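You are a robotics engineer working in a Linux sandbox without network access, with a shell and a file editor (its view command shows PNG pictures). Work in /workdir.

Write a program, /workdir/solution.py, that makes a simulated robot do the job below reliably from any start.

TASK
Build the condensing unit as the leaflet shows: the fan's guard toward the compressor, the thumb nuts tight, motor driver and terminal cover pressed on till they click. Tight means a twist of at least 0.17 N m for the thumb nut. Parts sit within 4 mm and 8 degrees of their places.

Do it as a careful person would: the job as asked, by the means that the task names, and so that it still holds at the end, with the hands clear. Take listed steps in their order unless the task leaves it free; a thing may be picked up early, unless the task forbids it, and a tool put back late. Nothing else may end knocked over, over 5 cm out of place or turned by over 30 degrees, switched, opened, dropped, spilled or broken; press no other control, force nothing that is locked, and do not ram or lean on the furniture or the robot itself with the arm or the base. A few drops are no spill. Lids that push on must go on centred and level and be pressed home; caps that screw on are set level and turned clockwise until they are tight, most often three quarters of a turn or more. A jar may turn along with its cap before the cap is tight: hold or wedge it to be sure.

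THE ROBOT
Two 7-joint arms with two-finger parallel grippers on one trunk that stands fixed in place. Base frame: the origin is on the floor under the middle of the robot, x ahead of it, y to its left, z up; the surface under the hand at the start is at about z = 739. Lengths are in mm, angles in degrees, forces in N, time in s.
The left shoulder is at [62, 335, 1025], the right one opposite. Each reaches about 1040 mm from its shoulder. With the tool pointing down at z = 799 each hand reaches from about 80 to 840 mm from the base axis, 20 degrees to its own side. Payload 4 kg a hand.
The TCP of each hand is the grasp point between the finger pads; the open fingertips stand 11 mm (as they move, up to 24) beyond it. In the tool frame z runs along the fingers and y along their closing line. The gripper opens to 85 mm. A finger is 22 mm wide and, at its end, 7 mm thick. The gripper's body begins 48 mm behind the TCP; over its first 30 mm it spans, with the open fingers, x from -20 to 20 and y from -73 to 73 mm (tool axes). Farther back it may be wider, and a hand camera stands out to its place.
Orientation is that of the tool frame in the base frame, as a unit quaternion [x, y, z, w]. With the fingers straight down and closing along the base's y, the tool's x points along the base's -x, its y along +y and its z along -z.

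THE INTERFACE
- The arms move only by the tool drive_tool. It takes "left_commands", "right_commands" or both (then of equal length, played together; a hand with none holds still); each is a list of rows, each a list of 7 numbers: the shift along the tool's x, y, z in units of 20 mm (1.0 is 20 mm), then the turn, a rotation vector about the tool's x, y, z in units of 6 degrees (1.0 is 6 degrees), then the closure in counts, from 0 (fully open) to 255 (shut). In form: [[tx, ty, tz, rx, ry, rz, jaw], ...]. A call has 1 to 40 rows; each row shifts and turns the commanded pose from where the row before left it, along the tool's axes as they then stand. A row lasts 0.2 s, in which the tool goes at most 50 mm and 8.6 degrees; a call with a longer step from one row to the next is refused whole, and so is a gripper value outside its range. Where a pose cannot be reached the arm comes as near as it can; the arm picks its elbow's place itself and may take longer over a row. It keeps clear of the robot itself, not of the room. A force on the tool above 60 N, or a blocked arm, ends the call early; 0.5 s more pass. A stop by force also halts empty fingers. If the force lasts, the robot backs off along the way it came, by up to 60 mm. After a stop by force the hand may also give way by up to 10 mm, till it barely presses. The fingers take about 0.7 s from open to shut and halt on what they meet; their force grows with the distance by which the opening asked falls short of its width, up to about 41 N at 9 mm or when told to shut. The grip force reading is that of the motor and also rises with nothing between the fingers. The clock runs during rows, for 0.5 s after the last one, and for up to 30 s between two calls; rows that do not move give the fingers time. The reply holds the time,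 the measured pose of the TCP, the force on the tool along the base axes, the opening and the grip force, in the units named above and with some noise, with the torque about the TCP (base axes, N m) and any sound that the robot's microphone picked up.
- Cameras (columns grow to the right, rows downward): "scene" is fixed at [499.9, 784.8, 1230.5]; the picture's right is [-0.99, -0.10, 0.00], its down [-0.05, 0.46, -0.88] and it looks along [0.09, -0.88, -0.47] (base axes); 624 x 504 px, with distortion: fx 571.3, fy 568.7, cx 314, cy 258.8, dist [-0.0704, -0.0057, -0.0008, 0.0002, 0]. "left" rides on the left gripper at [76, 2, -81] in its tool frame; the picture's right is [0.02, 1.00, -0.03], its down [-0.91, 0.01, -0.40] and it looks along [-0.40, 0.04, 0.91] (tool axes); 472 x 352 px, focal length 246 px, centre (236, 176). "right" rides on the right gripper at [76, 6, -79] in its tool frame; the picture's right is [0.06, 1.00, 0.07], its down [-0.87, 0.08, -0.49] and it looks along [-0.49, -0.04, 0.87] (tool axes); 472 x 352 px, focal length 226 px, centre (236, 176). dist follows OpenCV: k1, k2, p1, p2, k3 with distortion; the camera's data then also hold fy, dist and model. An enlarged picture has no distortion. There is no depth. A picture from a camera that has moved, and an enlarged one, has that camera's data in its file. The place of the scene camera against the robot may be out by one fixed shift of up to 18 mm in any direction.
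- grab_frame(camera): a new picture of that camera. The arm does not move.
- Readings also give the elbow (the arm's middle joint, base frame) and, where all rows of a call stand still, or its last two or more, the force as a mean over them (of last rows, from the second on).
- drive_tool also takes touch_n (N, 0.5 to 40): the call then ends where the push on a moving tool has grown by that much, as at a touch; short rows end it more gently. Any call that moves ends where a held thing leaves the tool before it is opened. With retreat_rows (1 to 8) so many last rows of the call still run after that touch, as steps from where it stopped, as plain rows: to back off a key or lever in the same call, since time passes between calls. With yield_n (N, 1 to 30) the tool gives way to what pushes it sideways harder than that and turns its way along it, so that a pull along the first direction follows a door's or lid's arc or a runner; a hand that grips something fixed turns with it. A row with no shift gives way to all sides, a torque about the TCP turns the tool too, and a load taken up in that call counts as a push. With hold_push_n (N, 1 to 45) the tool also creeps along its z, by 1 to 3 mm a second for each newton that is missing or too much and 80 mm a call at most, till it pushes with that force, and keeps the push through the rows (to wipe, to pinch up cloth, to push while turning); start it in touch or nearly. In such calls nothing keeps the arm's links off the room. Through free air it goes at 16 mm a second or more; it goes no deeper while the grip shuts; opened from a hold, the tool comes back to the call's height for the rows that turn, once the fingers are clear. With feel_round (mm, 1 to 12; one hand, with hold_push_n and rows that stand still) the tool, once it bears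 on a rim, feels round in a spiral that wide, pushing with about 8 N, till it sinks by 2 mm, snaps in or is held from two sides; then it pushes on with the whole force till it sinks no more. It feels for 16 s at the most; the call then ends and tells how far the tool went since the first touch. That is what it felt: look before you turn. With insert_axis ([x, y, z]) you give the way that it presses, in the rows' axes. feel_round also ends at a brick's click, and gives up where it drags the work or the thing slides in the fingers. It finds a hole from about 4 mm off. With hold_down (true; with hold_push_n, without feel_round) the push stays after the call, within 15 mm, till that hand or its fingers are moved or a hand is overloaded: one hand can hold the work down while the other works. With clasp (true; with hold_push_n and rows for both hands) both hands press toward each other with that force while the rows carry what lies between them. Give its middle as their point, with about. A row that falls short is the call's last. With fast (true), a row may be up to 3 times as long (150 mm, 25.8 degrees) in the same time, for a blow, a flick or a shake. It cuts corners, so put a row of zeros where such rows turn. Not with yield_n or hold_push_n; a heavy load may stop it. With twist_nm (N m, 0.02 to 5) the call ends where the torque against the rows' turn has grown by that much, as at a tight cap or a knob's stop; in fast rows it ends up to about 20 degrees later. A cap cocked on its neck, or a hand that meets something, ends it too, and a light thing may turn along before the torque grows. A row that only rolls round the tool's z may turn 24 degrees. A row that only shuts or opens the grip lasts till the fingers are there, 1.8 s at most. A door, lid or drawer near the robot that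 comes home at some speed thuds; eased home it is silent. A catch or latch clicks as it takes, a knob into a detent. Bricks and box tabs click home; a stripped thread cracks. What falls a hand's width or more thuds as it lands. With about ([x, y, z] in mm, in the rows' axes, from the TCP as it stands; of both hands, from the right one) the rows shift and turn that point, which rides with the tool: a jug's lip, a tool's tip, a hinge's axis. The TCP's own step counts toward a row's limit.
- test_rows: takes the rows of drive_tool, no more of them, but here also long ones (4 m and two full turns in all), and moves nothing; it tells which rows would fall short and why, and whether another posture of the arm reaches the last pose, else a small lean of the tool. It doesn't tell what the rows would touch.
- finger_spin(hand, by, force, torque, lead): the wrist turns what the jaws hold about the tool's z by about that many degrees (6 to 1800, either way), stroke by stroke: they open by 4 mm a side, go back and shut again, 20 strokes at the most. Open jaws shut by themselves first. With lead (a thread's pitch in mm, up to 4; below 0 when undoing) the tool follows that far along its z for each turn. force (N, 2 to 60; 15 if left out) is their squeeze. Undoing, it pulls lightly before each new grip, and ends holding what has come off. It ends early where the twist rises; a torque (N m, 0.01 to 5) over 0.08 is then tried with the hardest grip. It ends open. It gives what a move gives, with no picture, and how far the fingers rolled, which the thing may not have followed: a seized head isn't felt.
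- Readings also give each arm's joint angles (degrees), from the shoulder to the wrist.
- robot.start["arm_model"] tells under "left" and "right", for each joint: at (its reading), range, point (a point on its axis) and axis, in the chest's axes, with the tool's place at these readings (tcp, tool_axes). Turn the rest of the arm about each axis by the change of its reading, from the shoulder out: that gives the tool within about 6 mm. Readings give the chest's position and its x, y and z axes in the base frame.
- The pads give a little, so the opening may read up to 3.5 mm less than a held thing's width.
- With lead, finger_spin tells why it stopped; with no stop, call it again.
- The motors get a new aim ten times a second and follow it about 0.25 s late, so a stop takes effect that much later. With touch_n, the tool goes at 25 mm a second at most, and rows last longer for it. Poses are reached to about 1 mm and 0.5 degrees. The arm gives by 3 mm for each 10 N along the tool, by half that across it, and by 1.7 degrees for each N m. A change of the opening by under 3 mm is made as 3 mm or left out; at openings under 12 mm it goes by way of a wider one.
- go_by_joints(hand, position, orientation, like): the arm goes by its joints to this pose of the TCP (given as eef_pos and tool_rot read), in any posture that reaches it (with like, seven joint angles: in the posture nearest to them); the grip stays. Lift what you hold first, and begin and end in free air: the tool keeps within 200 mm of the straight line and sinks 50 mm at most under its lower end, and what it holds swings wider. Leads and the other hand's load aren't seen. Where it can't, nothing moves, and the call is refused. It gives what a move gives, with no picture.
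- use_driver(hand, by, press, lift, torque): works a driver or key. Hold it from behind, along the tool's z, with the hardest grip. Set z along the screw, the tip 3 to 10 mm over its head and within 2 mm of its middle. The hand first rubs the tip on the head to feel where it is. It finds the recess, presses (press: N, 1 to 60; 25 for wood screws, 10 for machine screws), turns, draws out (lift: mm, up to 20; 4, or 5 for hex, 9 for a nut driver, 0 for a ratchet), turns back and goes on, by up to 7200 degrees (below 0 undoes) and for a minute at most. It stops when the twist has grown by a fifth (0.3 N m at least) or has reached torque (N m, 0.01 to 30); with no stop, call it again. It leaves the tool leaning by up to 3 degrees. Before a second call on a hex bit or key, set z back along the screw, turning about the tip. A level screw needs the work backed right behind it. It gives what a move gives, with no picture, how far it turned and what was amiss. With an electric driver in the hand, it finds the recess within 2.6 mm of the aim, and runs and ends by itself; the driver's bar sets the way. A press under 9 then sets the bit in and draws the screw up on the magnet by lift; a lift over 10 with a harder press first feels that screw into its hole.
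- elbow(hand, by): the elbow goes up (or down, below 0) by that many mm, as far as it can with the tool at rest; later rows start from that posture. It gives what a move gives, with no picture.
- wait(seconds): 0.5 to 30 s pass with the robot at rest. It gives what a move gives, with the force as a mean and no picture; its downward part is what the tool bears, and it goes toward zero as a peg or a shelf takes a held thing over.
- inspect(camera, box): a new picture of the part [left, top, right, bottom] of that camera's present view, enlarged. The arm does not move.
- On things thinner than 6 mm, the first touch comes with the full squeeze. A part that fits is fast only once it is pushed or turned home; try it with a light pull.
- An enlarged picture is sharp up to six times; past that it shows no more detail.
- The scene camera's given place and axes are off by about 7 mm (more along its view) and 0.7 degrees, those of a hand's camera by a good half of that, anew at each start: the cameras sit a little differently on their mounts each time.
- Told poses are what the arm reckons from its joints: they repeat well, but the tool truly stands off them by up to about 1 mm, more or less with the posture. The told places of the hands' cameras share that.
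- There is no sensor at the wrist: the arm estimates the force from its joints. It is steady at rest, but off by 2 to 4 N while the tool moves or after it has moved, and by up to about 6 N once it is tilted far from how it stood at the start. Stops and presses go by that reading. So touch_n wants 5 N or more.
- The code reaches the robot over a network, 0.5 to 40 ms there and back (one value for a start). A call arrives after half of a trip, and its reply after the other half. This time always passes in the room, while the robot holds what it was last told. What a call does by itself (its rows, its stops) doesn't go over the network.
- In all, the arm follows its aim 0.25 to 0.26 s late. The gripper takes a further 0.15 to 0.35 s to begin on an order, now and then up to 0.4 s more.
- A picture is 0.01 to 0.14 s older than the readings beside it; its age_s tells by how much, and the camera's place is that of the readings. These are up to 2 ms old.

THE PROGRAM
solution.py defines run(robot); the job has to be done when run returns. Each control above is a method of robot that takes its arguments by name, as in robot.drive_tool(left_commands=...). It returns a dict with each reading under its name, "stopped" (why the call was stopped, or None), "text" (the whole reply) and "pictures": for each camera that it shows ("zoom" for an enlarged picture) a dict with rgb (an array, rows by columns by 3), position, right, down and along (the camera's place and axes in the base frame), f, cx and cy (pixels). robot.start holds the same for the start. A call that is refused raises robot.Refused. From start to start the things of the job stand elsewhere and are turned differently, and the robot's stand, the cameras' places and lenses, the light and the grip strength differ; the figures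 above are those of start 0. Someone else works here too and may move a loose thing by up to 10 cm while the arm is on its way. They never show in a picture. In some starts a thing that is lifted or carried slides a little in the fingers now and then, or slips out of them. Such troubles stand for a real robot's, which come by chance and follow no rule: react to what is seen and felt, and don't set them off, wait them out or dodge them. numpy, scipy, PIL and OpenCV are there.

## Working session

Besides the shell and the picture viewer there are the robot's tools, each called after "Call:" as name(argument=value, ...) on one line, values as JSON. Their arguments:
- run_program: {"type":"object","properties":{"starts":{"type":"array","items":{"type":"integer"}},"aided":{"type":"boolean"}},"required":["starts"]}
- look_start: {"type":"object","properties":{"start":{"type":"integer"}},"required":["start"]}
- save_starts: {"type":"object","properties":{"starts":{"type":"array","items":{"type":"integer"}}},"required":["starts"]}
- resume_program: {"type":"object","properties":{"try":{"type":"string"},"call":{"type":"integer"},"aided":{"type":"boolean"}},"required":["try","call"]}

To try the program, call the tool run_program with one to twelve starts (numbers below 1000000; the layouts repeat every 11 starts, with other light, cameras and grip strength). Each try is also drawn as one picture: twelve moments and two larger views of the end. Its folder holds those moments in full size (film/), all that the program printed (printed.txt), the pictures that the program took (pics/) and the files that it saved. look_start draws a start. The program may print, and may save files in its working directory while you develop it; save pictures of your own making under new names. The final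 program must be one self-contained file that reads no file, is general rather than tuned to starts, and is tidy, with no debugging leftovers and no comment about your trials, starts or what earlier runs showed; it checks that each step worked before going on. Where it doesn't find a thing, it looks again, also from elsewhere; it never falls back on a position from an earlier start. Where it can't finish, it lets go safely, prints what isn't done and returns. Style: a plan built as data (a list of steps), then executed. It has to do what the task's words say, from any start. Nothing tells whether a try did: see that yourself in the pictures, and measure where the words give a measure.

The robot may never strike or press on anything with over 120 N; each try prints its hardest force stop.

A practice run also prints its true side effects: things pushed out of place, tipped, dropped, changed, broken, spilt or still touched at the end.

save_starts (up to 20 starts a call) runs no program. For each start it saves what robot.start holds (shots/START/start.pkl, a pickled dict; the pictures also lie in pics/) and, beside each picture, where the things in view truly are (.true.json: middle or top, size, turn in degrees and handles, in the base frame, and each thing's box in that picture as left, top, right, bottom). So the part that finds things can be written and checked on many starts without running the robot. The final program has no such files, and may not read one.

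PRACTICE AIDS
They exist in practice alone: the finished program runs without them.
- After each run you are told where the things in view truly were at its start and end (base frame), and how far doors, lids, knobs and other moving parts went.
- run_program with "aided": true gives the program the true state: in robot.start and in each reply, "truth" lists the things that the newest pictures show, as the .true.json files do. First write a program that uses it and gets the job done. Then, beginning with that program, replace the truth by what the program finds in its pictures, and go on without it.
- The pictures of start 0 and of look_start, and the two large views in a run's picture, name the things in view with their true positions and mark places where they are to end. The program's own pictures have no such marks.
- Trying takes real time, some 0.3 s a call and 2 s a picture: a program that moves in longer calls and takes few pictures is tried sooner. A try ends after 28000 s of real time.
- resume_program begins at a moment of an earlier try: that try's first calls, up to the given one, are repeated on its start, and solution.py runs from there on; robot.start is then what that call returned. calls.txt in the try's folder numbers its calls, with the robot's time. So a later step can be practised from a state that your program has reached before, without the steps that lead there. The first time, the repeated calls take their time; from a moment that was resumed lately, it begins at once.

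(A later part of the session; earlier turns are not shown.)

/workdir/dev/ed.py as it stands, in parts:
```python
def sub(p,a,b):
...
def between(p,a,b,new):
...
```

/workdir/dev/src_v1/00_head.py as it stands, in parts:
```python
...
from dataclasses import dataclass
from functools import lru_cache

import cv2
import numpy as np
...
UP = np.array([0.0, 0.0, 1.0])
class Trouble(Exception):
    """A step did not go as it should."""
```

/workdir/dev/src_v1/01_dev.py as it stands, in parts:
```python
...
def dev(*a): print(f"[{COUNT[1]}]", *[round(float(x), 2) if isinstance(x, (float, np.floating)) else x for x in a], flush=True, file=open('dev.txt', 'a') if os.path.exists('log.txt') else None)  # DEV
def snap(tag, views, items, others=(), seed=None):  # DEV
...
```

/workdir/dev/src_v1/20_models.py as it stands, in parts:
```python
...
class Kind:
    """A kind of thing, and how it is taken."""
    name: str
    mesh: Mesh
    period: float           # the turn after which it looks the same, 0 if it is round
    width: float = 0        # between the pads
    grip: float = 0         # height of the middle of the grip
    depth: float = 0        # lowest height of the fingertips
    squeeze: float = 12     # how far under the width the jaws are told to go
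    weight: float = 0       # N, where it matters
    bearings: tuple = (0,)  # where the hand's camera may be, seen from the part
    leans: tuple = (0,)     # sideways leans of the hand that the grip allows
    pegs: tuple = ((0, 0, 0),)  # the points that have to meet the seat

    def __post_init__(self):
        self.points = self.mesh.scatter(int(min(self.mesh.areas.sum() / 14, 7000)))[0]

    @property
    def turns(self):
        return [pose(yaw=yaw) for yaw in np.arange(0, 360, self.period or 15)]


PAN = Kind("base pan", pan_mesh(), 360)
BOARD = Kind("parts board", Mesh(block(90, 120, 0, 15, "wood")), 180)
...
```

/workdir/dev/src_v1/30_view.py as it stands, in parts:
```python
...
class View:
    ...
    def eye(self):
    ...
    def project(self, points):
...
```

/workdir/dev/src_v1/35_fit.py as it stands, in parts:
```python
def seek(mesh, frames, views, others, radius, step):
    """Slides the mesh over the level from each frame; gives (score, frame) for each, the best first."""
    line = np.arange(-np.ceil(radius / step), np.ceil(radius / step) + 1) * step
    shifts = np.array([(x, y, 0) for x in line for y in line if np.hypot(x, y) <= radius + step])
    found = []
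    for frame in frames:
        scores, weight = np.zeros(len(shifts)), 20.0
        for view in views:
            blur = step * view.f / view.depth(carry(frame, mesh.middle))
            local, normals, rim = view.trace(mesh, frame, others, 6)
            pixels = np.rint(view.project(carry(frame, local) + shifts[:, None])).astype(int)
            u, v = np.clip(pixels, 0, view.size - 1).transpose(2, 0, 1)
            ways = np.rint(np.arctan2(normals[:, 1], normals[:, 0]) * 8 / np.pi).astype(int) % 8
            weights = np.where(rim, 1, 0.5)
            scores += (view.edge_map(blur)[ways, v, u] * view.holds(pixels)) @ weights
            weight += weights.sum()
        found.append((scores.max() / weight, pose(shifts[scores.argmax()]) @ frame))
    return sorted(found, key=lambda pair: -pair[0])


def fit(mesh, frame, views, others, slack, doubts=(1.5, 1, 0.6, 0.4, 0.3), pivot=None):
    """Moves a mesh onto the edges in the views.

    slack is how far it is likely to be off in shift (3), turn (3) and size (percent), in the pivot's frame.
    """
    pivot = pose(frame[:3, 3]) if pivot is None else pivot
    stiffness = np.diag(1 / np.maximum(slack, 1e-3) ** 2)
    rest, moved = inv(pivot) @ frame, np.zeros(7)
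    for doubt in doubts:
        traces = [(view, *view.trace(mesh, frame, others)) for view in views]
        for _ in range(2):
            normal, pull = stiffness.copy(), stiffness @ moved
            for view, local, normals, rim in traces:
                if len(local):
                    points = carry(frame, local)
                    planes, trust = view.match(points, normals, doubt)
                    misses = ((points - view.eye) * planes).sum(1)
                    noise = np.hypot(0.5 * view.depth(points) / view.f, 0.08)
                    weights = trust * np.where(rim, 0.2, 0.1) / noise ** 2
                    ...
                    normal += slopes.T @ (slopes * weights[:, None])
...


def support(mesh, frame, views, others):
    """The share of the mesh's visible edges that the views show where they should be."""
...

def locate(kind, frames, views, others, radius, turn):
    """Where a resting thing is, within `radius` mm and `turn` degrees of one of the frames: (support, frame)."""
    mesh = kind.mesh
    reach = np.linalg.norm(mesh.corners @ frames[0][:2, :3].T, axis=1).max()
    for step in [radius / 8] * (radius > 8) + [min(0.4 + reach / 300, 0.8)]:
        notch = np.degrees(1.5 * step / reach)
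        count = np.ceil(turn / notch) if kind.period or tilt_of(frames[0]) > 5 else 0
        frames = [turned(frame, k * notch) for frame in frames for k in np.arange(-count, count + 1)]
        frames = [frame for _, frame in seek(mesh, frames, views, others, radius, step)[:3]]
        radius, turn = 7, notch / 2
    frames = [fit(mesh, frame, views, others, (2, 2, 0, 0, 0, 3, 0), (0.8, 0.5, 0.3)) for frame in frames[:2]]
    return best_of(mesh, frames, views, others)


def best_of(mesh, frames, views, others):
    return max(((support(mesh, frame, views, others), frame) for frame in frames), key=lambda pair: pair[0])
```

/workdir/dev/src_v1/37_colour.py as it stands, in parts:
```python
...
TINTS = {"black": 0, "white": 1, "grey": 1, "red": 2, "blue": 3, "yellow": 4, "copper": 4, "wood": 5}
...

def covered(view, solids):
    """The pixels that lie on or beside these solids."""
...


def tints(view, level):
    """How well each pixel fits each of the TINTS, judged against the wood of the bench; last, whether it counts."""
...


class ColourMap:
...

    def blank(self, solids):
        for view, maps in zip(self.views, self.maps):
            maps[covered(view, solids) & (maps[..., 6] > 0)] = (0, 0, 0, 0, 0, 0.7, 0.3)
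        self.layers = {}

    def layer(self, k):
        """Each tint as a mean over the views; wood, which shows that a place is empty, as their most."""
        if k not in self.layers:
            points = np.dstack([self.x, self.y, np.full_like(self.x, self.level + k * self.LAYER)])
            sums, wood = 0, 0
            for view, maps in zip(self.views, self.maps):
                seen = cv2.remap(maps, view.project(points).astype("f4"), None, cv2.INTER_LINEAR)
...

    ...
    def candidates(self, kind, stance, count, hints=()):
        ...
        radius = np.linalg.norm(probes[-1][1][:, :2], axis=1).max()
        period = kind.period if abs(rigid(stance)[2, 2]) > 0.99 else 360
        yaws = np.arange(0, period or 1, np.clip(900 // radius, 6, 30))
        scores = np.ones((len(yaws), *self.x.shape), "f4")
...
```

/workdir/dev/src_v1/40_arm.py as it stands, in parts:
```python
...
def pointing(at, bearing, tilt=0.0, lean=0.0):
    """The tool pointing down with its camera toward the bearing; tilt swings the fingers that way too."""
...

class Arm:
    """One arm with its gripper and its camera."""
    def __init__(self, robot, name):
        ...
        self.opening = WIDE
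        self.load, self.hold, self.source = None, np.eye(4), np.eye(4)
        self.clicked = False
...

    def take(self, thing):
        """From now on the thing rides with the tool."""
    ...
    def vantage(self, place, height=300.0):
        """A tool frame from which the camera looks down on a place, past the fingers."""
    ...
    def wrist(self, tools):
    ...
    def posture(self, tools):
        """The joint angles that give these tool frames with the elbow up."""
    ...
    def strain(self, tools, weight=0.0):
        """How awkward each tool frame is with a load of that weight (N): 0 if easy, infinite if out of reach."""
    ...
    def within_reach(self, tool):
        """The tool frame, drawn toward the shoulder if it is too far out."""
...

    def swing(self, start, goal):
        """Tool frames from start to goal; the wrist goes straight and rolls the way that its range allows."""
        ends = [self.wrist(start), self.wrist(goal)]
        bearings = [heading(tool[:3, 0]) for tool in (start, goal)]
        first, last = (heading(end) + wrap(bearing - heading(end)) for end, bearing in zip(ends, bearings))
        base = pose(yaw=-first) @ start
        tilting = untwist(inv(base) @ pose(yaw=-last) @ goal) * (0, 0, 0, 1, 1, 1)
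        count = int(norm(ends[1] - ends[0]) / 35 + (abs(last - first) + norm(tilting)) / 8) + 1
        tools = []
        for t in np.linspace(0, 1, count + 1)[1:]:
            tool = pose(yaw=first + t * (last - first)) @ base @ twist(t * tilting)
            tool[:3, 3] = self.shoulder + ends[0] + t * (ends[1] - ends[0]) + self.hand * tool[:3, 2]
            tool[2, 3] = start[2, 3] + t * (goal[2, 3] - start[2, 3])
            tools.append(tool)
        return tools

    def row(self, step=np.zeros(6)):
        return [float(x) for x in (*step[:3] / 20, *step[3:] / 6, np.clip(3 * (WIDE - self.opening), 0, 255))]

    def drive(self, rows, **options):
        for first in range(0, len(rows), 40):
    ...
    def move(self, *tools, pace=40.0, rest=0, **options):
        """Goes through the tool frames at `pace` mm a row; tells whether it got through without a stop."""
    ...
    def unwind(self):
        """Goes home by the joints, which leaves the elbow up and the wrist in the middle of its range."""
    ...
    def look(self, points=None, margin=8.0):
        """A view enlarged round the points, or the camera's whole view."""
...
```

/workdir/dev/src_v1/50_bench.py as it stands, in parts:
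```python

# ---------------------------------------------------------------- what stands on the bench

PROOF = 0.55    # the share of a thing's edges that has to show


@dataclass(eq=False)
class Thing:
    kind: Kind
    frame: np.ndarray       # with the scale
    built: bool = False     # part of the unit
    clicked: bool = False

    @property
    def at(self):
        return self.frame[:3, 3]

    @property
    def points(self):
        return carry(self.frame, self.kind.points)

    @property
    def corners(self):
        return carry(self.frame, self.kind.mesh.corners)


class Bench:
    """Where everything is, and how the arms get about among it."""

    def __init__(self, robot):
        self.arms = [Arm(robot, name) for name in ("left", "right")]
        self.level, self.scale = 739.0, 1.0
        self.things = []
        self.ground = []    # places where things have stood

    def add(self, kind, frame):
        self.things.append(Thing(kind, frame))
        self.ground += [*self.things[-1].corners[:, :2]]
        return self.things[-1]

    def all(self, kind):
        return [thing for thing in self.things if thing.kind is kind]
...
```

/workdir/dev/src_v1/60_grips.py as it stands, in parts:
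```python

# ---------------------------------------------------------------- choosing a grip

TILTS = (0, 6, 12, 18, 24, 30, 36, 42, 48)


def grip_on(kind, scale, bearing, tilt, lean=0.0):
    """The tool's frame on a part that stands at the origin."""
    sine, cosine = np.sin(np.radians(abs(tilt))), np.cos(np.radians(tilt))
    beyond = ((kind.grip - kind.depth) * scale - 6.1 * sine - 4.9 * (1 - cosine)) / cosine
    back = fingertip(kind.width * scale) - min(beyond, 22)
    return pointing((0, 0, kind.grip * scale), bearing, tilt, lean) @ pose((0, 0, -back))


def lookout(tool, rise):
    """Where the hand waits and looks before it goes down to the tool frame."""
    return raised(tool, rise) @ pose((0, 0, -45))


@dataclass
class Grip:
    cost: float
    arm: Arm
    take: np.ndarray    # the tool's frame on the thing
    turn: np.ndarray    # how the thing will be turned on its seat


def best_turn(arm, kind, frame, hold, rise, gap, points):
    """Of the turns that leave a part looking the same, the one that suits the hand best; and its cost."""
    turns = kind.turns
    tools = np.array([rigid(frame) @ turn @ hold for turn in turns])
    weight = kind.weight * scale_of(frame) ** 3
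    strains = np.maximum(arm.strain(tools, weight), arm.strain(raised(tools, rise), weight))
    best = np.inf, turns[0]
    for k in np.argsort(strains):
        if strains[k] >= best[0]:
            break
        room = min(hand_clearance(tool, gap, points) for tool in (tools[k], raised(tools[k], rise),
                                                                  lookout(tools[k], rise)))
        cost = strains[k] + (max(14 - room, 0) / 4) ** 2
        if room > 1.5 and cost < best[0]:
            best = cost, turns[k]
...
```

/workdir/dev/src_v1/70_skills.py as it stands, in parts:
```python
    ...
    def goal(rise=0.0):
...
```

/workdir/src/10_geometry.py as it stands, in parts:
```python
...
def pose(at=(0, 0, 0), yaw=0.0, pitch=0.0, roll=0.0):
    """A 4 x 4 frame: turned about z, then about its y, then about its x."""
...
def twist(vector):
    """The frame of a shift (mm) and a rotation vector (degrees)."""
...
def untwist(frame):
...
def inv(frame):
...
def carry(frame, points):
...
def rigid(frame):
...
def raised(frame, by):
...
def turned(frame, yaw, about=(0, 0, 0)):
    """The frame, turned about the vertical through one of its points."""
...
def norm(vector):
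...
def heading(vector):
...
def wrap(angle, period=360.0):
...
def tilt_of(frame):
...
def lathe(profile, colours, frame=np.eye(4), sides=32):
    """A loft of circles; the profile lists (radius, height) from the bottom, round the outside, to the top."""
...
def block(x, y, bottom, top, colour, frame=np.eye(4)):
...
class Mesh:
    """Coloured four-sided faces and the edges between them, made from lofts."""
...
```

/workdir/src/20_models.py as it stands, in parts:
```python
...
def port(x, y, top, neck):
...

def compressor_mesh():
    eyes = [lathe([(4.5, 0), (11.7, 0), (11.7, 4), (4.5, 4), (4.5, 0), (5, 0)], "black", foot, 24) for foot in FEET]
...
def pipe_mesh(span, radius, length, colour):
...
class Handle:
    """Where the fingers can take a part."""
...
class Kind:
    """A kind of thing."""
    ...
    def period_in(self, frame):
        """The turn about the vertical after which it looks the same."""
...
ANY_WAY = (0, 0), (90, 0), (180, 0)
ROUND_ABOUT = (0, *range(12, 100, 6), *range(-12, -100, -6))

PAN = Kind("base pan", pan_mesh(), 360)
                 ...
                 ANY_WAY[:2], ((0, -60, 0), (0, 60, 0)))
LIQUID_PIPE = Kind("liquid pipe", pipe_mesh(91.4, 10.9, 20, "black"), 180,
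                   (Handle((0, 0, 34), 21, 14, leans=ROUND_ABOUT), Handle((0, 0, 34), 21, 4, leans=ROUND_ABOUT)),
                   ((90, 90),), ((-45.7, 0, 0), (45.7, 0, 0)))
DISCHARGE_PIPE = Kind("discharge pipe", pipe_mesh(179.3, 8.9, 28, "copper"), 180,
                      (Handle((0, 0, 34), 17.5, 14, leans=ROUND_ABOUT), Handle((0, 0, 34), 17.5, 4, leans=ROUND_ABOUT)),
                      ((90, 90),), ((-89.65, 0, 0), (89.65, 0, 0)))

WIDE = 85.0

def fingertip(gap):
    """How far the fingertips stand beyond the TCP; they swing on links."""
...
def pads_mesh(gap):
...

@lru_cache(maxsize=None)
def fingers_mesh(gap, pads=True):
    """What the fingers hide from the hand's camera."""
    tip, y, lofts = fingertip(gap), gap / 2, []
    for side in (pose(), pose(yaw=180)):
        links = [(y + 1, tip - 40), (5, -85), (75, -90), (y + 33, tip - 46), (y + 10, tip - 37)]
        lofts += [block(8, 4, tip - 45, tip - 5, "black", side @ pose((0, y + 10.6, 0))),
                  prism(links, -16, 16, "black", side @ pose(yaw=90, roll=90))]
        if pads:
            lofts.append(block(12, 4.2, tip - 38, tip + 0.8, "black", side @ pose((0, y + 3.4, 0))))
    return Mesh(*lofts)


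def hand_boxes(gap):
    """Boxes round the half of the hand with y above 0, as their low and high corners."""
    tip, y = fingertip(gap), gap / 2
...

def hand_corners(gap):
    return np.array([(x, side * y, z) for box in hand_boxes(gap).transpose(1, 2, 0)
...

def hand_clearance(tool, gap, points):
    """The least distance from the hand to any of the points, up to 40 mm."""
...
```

```bash
cd /workdir && grep -h "gripped" -B3 runs/021_start1[2-9]/dev.txt | grep -A2 "grip mount" | grep "gripped" | cut -d' ' -f3,4 | tr '\n' ';'; echo; grep -h "gripped" -B3 runs/021_start1[2-9]/dev.txt | grep -A2 "grip thumb" | grep "gripped" | cut -d' ' -f3 | tr '\n' ' '; echo;  grep -h "gripped" -B3 runs/021_start1[2-9]/dev.txt | grep -A2 "grip term" | grep "gripped" | cut -d' ' -f3 | tr '\n' ' '; echo;  grep -h "gripped" -B3 runs/021_start1[2-9]/dev.txt | grep -A2 "grip rece" | grep "gripped" | cut -d' ' -f3 | tr '\n' ' '; python3 - <<'E'
exec(open('/workdir/dev/ed.py').read())
sub('20_models.py','def compressor_mesh():','''def mount_mesh():
    return Mesh(lathe([(4.45, 0), (13.85, 0), (13.85, 5), (12.4, 8), (13.85, 11), (13.85, 16), (4.45, 16), (4.45, 0),
                       (5, 0)], "black"))


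def nut_mesh():
    return Mesh(lathe([(4, 0), (7, 0), (7, 5), (11.8, 5), (11.8, 14.6), (10.6, 16), (4, 16), (4, 0), (5, 0)], "yellow"))


def cover_mesh():
    return Mesh(lathe([(0, 15), (9.6, 15), (9.6, 0), (12.65, 0), (12.65, 16.8), (11.45, 18), (0, 18)], "yellow"))


def receiver_mesh():
    return Mesh(lathe([(0, 0), (20, 0), (20, 89), (16, 100), (5, 106)], "red"), port(0, 0, 130, 12))


def compressor_mesh():''')
between('20_models.py','LIQUID_PIPE =','WIDE = 85','''LIQUID_PIPE = Kind("liquid pipe", pipe_mesh(91.4, 10.9, 20, "black"), 180,
                   (Handle((0, 0, 34), 21, 14, leans=EIGHTHS), Handle((45.7, 0, 11), 7.5, 6, (0, 180))),
                   ((90, 90),), ((-45.7, 0, 0), (45.7, 0, 0)))
DISCHARGE_PIPE = Kind("discharge pipe", pipe_mesh(179.3, 8.9, 28, "copper"), 180,
                      (Handle((0, 0, 34), 17.5, 14, leans=EIGHTHS), Handle((89.65, 0, 11), 7.5, 6, (0, 180))),
                      ((90, 90),), ((-89.65, 0, 0), (89.65, 0, 0)))

''')
sub('20_models.py','ROUND_ABOUT = (0, *range(12, 100, 6), *range(-12, -100, -6))','EIGHTHS = 0, -22.5, 22.5, -45, 45')
between('20_models.py','def hand_corners','def hand_clearance','''@lru_cache(maxsize=None)
def hand_points(gap):
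    """Points all over the hand, 40 mm apart at the most."""
    grids = [[np.linspace(low, high, int((high - low) / 40) + 2) for low, high in box]
             for box in hand_boxes(gap).transpose(1, 2, 0)[1:]]
    return np.r_[np.unique(pads_mesh(gap).quads.reshape(-1, 3), axis=0),
                 [(x, side * y, z) for grid in grids for x, y, z, side in itertools.product(*grid, (1, -1))]]


def hand_mesh(gap):
    return Mesh(*[block(*(high - low)[:2] / 2, low[2], high[2], "black", pose((low + high) * (0.5, side / 2, 0)))
                  for low, high in zip(*hand_boxes(gap)) for side in (1, -1)])


''')
# ---- fit
between('35_fit.py','def locate',None,'''def locate(kind, frames, views, others, radius, turn):
    """Where a resting thing is, within `radius` mm and `turn` degrees of one of the frames: (support, frame)."""
    mesh = kind.mesh
    reach = np.linalg.norm((mesh.corners - mesh.middle) @ frames[0][:2, :3].T, axis=1).max()
    for step in [10] * (radius > 50) + [min(radius / 8, 4)] * (radius > 8) + [min(0.4 + reach / 300, 0.8)]:
        notch = np.degrees(1.5 * step / reach)
        yaws = np.arange(-np.ceil(turn / notch), np.ceil(turn / notch) + 1) * notch
        frames = [turned(frame, yaw, mesh.middle * UP) for frame in frames for yaw in yaws
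                  if abs(yaw) <= (kind.period_in(frame) + notch) / 2]
        frames = [frame for _, frame in seek(mesh, frames, views, others, radius, step)[:3]]
        radius, turn = max(7, 1.5 * step), notch / 2
    tipped = tilt_of(frames[0]) > 0.01
    slack = np.multiply((2, 2, 1, 2, 2, 3, 0), (1, 1, tipped, tipped, tipped, 1, 0))
    return best_of(mesh, [fit(mesh, frame, views, others, slack, (0.8, 0.5, 0.3)) for frame in frames[:2]], views, others)


def roam(mesh, frames, views, others, slack, rounds, pivot=None):
    """Fits a mesh from each of the frames, and then from random nudges of the best fit so far: (support, frame)."""
    def settle(frame):
        return fit(mesh, frame, views, others, (*slack, 0), (slack[0] / 2, slack[0] / 3, 1, 0.6, 0.3), pivot)

    best = best_of(mesh, map(settle, frames), views, others)
    for nudge in np.random.default_rng(0).normal(0, slack, (rounds, 6)):
        about = pose(carry(best[1], mesh.middle)) if pivot is None else pivot
        frame = settle(about @ twist(nudge) @ inv(about) @ best[1])
        best = max(best, (support(mesh, frame, views, others), frame), key=itemgetter(0))
    return best


def best_of(mesh, frames, views, others):
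    return max(((support(mesh, frame, views, others), frame) for frame in frames), key=itemgetter(0))
''')
sub('35_fit.py','pivot = pose(frame[:3, 3]) if pivot is None else pivot\n    stiff','pivot = pose(carry(frame, mesh.middle * (slack[6] == 0))) if pivot is None else pivot\n    stiff')
sub('35_fit.py','sorted(found, key=lambda pair: -pair[0])','sorted(found, key=itemgetter(0), reverse=True)')
sub('00_head.py','from functools import lru_cache\n','from functools import lru_cache\nfrom operator import itemgetter\n')
sub('40_arm.py','key=lambda pair: pair[0])','key=itemgetter(0))')
# ---- colour
between('37_colour.py','def covered','def tints','''def covered(view, solids, colours=tuple(TINTS)):
    """The pixels that lie on or beside the solids' faces of these colours."""
    mask = np.zeros(view.rgb.shape[:2], np.uint8)
    for mesh, frame in solids:
        for quad in view.project(carry(frame, mesh.quads[np.isin(mesh.colours, colours)])):
            cv2.fillConvexPoly(mask, np.rint(quad).astype(np.int32), 1)
    return cv2.dilate(mask, np.ones((5, 5), np.uint8)) > 0


''')
between('37_colour.py','    def blank','    def layer','''    def blank(self, solids):
        """Lets the solids' own colours count as bare bench."""
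        for view, maps in zip(self.views, self.maps):
            known = covered(view, solids)
            maps[known, TINTS["yellow"]] *= 1 - maps[known, TINTS["white"]]
            for colour, tint in TINTS.items():
                maps[covered(view, solids, [colour]), tint] = 0
            maps[known, 5] = 0.8 * (maps[known, 6] - maps[known, :5].max(1))
        self.layers = {}

''')
sub('37_colour.py','''        period = kind.period if abs(rigid(stance)[2, 2]) > 0.99 else 360
        yaws = np.arange(0, period or 1,''','''        yaws = np.arange(0, kind.period_in(stance) or 1,''')
# ---- arm
sub('40_arm.py','''        self.load, self.hold, self.source = None, np.eye(4), np.eye(4)''','''        self.load, self.hold = None, np.eye(4)''')
sub('40_arm.py','''class Arm:''','''def backed(tool, by):
    return tool @ pose((0, 0, -by))


class Arm:''')
between('40_arm.py','    def swing','    def row','''    def swing(self, start, goal):
        """Tool frames from start to goal; the wrist goes straight and rolls the way that its range allows."""
        ends = [self.wrist(start), self.wrist(goal)]
        bearings = [heading(tool[:3, 0]) for tool in (start, goal)]
        first, last = (heading(end) + wrap(bearing - heading(end)) for end, bearing in zip(ends, bearings))
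        tilts = [untwist(inv(pointing(tool[:3, 3], bearing)) @ tool) for tool, bearing in zip((start, goal), bearings)]
        for righting in (0, 4):     # the hand rights itself on the way if the wrist would pass through straight
            angle = abs(last - first) + norm(tilts[1] - tilts[0]) + righting * norm(tilts[0] + tilts[1]) / 4
            tools = []
            for t in np.linspace(0, 1, int(norm(ends[1] - ends[0]) / 25 + angle / 8) + 2):
                tilt = (tilts[0] + t * (tilts[1] - tilts[0])) * (1 - righting * t * (1 - t))
                tool = pointing((0, 0, 0), first + t * (last - first)) @ twist(tilt)
                tool[:3, 3] = self.shoulder + ends[0] + t * (ends[1] - ends[0]) + self.hand * tool[:3, 2]
                tool[2, 3] = start[2, 3] + t * (goal[2, 3] - start[2, 3])
                tools.append(tool)
            if np.abs(self.posture(tools)[:, 4]).max() < 125:
                break
        return np.array(tools)

''')
# ---- bench
open('/workdir/src/50_bench.py','w').write('''

# ---------------------------------------------------------------- what stands on the bench

PROOF = 0.55    # the share of a thing's edges that has to show


@dataclass(eq=False)
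class Thing:
    kind: Kind
    frame: np.ndarray           # with the scale
    seat: object = None         # where it sits in the unit
    fast: bool = False          # clicked home or screwed tight
    source: np.ndarray = None   # its frame when it was last picked up

    @property
    def at(self):
        return self.frame[:3, 3]

    @property
    def middle(self):
        return carry(self.frame, self.kind.mesh.middle)

    @property
    def points(self):
        return carry(self.frame, self.kind.points)

    @property
    def corners(self):
        return carry(self.frame, self.kind.mesh.corners)


class Bench:
    """Where everything is, and how the arms get about among it."""

    def __init__(self, robot):
        self.arms = [Arm(robot, name) for name in ("left", "right")]
        self.level, self.scale = 739.0, None
        self.things = []
        self.ground = []    # places where things have stood

    def add(self, kind, frame):
        self.things.append(Thing(kind, frame))
        self.ground.append(self.things[-1].middle[:2])
        return self.things[-1]

    def all(self, kind):
        return [thing for thing in self.things if thing.kind is kind]

    def first(self, kind):
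        if not self.all(kind):
            raise Trouble(f"the {kind.name} was not found")
        return self.all(kind)[0]

    def solids(self, *but):
        return [(thing.kind.mesh, thing.frame) for thing in self.things if thing not in but]

    def obstacles(self, *but):
        return np.concatenate([[(0, 0, self.level)]] + [thing.points for thing in self.things if thing not in but])

    def free_spots(self, thing, stance):
        """Places on the bench with room for a thing in that stance and for the fingers, the handiest first."""
        pan = self.first(PAN)
        hull = cv2.convexHull(np.array([*self.ground, *pan.corners[:, :2] * 0.8 + pan.at[:2] * 0.2], np.float32))
        spots = np.array([(x, y, self.level) for x in range(300, 1000, 20) for y in range(-1000, 1000, 20)
                          if cv2.pointPolygonTest(hull, (x, y), True) > 15])
        radius = np.linalg.norm(carry(stance, thing.kind.points)[:, :2], axis=1).max()
        room = cKDTree(self.obstacles(thing)[:, :2]).query(spots[:, :2])[0] - radius
        near, onward, *out = (np.linalg.norm((spots - place)[:, :2], axis=1)
                              for place in (thing.middle, pan.at, *[arm.shoulder for arm in self.arms]))
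        costs = near + onward / 2 + 3 * np.maximum(np.min(out, 0) - 600, 0) + 5 * np.maximum(60 - room, 0)
        chosen = []
        for k in np.argsort(costs):
            if room[k] > 25 and all(norm(spots[k] - spot) > 50 for spot in chosen):
                chosen.append(spots[k])
        return chosen

    def shift(self, thing, frame):
        """Notes a thing's new frame; the pan takes along what is built on it."""
        change = frame @ inv(thing.frame)
        for other in self.things:
            if other is thing or (other.seat and thing.kind is PAN):
                other.frame = change @ other.frame

    def skyline(self, arm):
        """A function that tells how high a tool frame has to be for the hand and its load to clear everything."""
        def cells(points):
            return tuple(np.clip(points[:, :2] // 10 + 150, 0, 299).astype(int).T)

        def height(tool):
            placed = carry(tool, body)
            return tool[2, 3] + (tops[cells(placed)] - placed[:, 2]).max() + (20 if arm.load else 45)

        obstacles, tops = self.obstacles(arm.load), np.full((300, 300), self.level)
        np.maximum.at(tops, cells(obstacles), obstacles[:, 2])
        tops = cv2.dilate(tops, cv2.getStructuringElement(cv2.MORPH_ELLIPSE, (7, 7)))
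        body = hand_points(round(max(arm.gap, arm.opening)))
        if arm.load:
            body = np.r_[body, carry(arm.hold, arm.load.kind.points)]
        return height

    def route(self, arm, goal):
        """Tool frames up, and then across and down to the goal. A load is carried no higher than it has to be."""
        def at(tool, z):
            return arm.within_reach(raised(tool, z - tool[2, 3]))

        height, ends = self.skyline(arm), (arm.tool, goal)
        across = arm.swing(*ends)
        needs = np.array([max(tool[2, 3], height(tool), height(at(tool, height(tool)))) for tool in across])
        apart = np.abs(np.subtract.outer(*[np.arange(len(across))] * 2))
        heights = (needs - (25 if arm.load else 6) * np.maximum(apart - 1, 0)).max(1)
        up, down = ([at(tool, z) for z in np.linspace(tool[2, 3], top, 4)] for tool, top in zip(ends, heights[[0, -1]]))
        return up[1:], [*map(at, across[1:], heights[1:]), *down[2:0:-1], goal]

    def travel(self, arm, goal):
        for other in self.arms:
            if other is not arm and not other.load:
                self.park(other)
        self.follow(arm, goal)

    def park(self, arm):
        if norm(arm.tool[:3, 3] - arm.home[:3, 3]) > 20:
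            self.follow(arm, arm.home)
            if arm.wound:
                arm.unwind()

    def follow(self, arm, goal):
        up, onward = self.route(arm, goal)
        for tools in [up, onward] if arm.load and arm.load.kind.weight else [up + onward]:
            through = arm.move(*tools, pace=30 if arm.load else 45, rest=2)
            if through and norm(arm.tool[:3, 3] - tools[-1][:3, 3]) > 4:
                dev("short", untwist(inv(tools[-1]) @ arm.tool))  # DEV
                through = arm.move(tools[-1], rest=2) and arm.tool[2, 3] > tools[-1][2, 3] - 10
            if not through:
                raise Trouble(f"the {arm.name} arm was stopped on its way")

    def nearer_arm(self, place):
        return min(self.arms, key=lambda arm: norm(arm.shoulder - place))

    def overlook(self, place, height=300.0, slack=130.0, aside=(0, 0)):
        """Brings the nearer arm's camera over a place or beside it, unless it is there already; gives that arm."""
        arm = self.nearer_arm(place)
        goal, arm.opening = arm.vantage(np.r_[place[:2] + aside, self.level], height), WIDE
        if norm(untwist(inv(arm.tool) @ goal) * (1, 1, 1, 4, 4, 4)) > slack:
            self.travel(arm, goal)
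        return arm

    def sight(self, arm, thing, radius=7.0, turn=2.0):
        """Measures a resting thing near where it was; tells whether it is there."""
        views, others = [arm.look(thing.corners, radius + 2)], self.solids(thing)
        share, frame = locate(thing.kind, [thing.frame], views, others, radius, turn)
        dev("sight", thing.kind.name, frame[:3, 3], heading(frame[:, 0]), "moved", untwist(inv(rigid(thing.frame)) @ rigid(frame)), "support", share)  # DEV
        snap(thing.kind.name, views, [(thing.kind.mesh, frame)], others, thing.frame)  # DEV
        if share > PROOF:
            self.shift(thing, frame)
        return share > PROOF

    def sight_load(self, arm):
        """Measures how a thing lies in the fingers, in which it may have slid; tells whether it is there."""
        thing = arm.load
        mesh, others = thing.kind.mesh, self.solids(thing)
        views = [arm.look(thing.corners, 5)]
        pivot = arm.tool @ pose((0, 0, fingertip(arm.gap) - 8))
        frame = fit(mesh, thing.frame, views, others, (2, 0.5, 0.15, 0.5, 1.5, 1.5, 0), pivot=pivot)
        share = support(mesh, frame, views, others)
        slides = [raised(thing.frame, -drop) for drop in np.arange(0, 5 if share > 0.75 else 25, 1.5)]
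        slid = roam(mesh, slides, views, others, (3, 0.4, 2, 4, 3, 2), 6 if share > 0.75 else 40, pivot)
        dev("in hand", thing.kind.name, untwist(inv(pivot) @ frame @ inv(thing.frame) @ pivot), "support", share, "slid" if slid[0] > share + 0.06 else "", untwist(inv(pivot) @ slid[1] @ inv(thing.frame) @ pivot), slid[0])  # DEV
        if slid[0] > share + 0.06:
            share, frame = slid
        snap("held " + thing.kind.name, views, [(mesh, frame)], others, thing.frame)  # DEV
        if share > PROOF:
            thing.frame = frame
            arm.take(thing)
        return share > PROOF
''')
sub('40_arm.py','''    def take(self''','''    @property
    def wound(self):
        """Whether the joints have strayed far from the posture with the elbow up."""
        return np.abs(self.reply[self.name + "_joint angles"] - self.posture(self.tool)).max() > 35

    def take(self''')
# ---- grips
open('/workdir/src/60_grips.py','w').write('''

# ---------------------------------------------------------------- choosing a grip

@dataclass
class Grip:
    cost: float
    arm: Arm
    handle: Handle
    take: np.ndarray    # the tool's frame on the thing
    turn: np.ndarray    # how the thing will be turned against the frame that it is brought to


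def grip_on(handle, scale, bearing, tilt, lean=0.0):
    """The tool's frame on a part that stands at the origin."""
    slant = np.radians(abs(wrap(tilt, 90)))
    beyond = (handle.depth * scale - 6.1 * np.sin(slant) - 4.9 * (1 - np.cos(slant))) / np.cos(slant)
    tool = pointing(np.multiply(handle.at, scale), bearing, tilt, lean)
    return backed(tool, fingertip(handle.width * scale) - min(beyond, 22))


@lru_cache(maxsize=None)
def holds_on(kind, number, scale):
    """All the tool frames on one of a part's handles in which only the pads touch the part."""
    handle = kind.handles[number]
    holds = [grip_on(handle, scale, *way) for way in itertools.product(handle.bearings, range(0, 360, 6), handle.leans)]
    return np.array([hold for hold in holds if hand_clearance(hold, handle.width * scale + 8, kind.points * scale) > 1])


def lookout(tool, rise):
    """Where the hand waits and looks before it goes down to the tool frame."""
    return backed(raised(tool, rise), 45)


class Access:
    """How well an arm gets at a thing in some frame, with each hold and each turn that leaves it looking the same."""

    def __init__(self, bench, arm, thing, frame, holds, gap, rise):
        kind, self.gap, self.rise = thing.kind, gap, rise
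        bottom, points = kind.bottom(frame), bench.obstacles(thing)
        near = np.linalg.norm(points[:, :2] - frame[:2, 3], axis=1) < 400
        self.points = points[near & (points[:, 2] > min(bottom + 1.5, bench.level + 40))]
        self.tools = rigid(frame) @ kind.turns @ holds[:, None]
        tools, body = self.tools.reshape(-1, 4, 4), hand_points(round(gap))
        heights = tools[:, 2, :3] @ body.T + tools[:, 2, 3:] - min(bottom, bench.level + 16)
        clear = (heights > np.where(body[:, 2] > -30, 1, 8)).all(1) & (tools[:, 2, 2] < -0.25)
        tools, weight = tools[clear], kind.weight * bench.scale ** 3
        costs = np.full(len(clear), np.inf)
        costs[clear] = np.maximum(arm.strain(tools, weight), arm.strain(raised(tools, rise), weight))
        costs[clear] += 3.6 * np.arccos(np.minimum(-tools[:, 2, 2], 1)) + 2.5 * np.abs(tools[:, 2, 1])
        self.costs = costs.reshape(len(holds), -1)

    def best_turn(self, hold):
        """For one of the holds: the least cost, now with the things round it, and the number of that turn."""
        best = np.inf, 0
        for turn in np.argsort(self.costs[hold]):
            cost, tool = self.costs[hold, turn], self.tools[hold, turn]
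            if cost >= best[0]:
                break
            room = min(hand_clearance(stage, self.gap, self.points)
                       for stage in (tool, backed(tool, 25), raised(tool, self.rise), lookout(tool, self.rise)))
            if room > 1.5:
                best = min(best, (cost + (max(14 - room, 0) / 4) ** 2, turn))
        return best


def choose_grip(bench, thing, start, end, entry, handles=(0,), arms=None):
    """The arm and the grip that suit best to take a thing from one frame to another, or None."""
    kind, best = thing.kind, None
    for number, arm in itertools.product(handles, arms or bench.arms):
        handle, holds = kind.handles[number], holds_on(kind, number, bench.scale)
        here = Access(bench, arm, thing, start, holds, min(handle.width * bench.scale + 16, WIDE), 25)
        there = Access(bench, arm, thing, end, holds, handle.width * bench.scale + 8, entry + 10)
        bounds = here.costs.min(1) + there.costs.min(1) + number
        for hold in np.argsort(bounds):
            limit = best.cost if best else np.inf
            if bounds[hold] >= limit:
                break
            (taking, first), (putting, second) = here.best_turn(hold), there.best_turn(hold)
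            if taking + putting + number < limit:
                first, second = kind.turns[[first, second]]
                best = Grip(taking + putting + number, arm, handle, first @ holds[hold], second @ inv(first))
                best.note = (arm.name, number, *[round(180 - tilt_of(t)) * (1 if t[2, 0] > -.01 else -1) for t in (start @ best.take, end @ second @ holds[hold])], round(float((rigid(end) @ second @ holds[hold])[2, 1]), 1), round(float(taking), 1), round(float(putting), 1))  # DEV
    return best
''')
E
```

```text
-0.08 16.9;-0.48 16.8;0.32 20.6;-0.02 29.5;-0.02 30.0;-0.42 29.4;0.14 14.2;0.14 14.4;0.14 13.6;-4.47 0.0;-1.27 14.8;-0.07 19.2;-1.77 15.6;-0.18 27.0;-0.98 21.4;-0.58 26.9;-0.56 19.8;0.14 24.6;-0.16 23.6;-0.83 22.3;-0.13 25.5;-1.73 18.2;-1.69 18.2;-0.49 23.9;-0.79 23.5;
0.72 -0.08 0.52 0.02 -1.18 0.82 -1.14 0.36 -1.14 -1.11 0.49 0.49 -1.11 0.72 -0.08 0.72 -1.45 0.25 0.65 -1.45 -1.05 0.55 0.38 0.38 -1.22 
-0.08 -0.26 -0.38 -0.33 -0.08 -0.56 -0.31 -0.38 
-1.07 -1.54 -0.33 -2.6 -0.67 -0.69 -0.96 -0.41 
```

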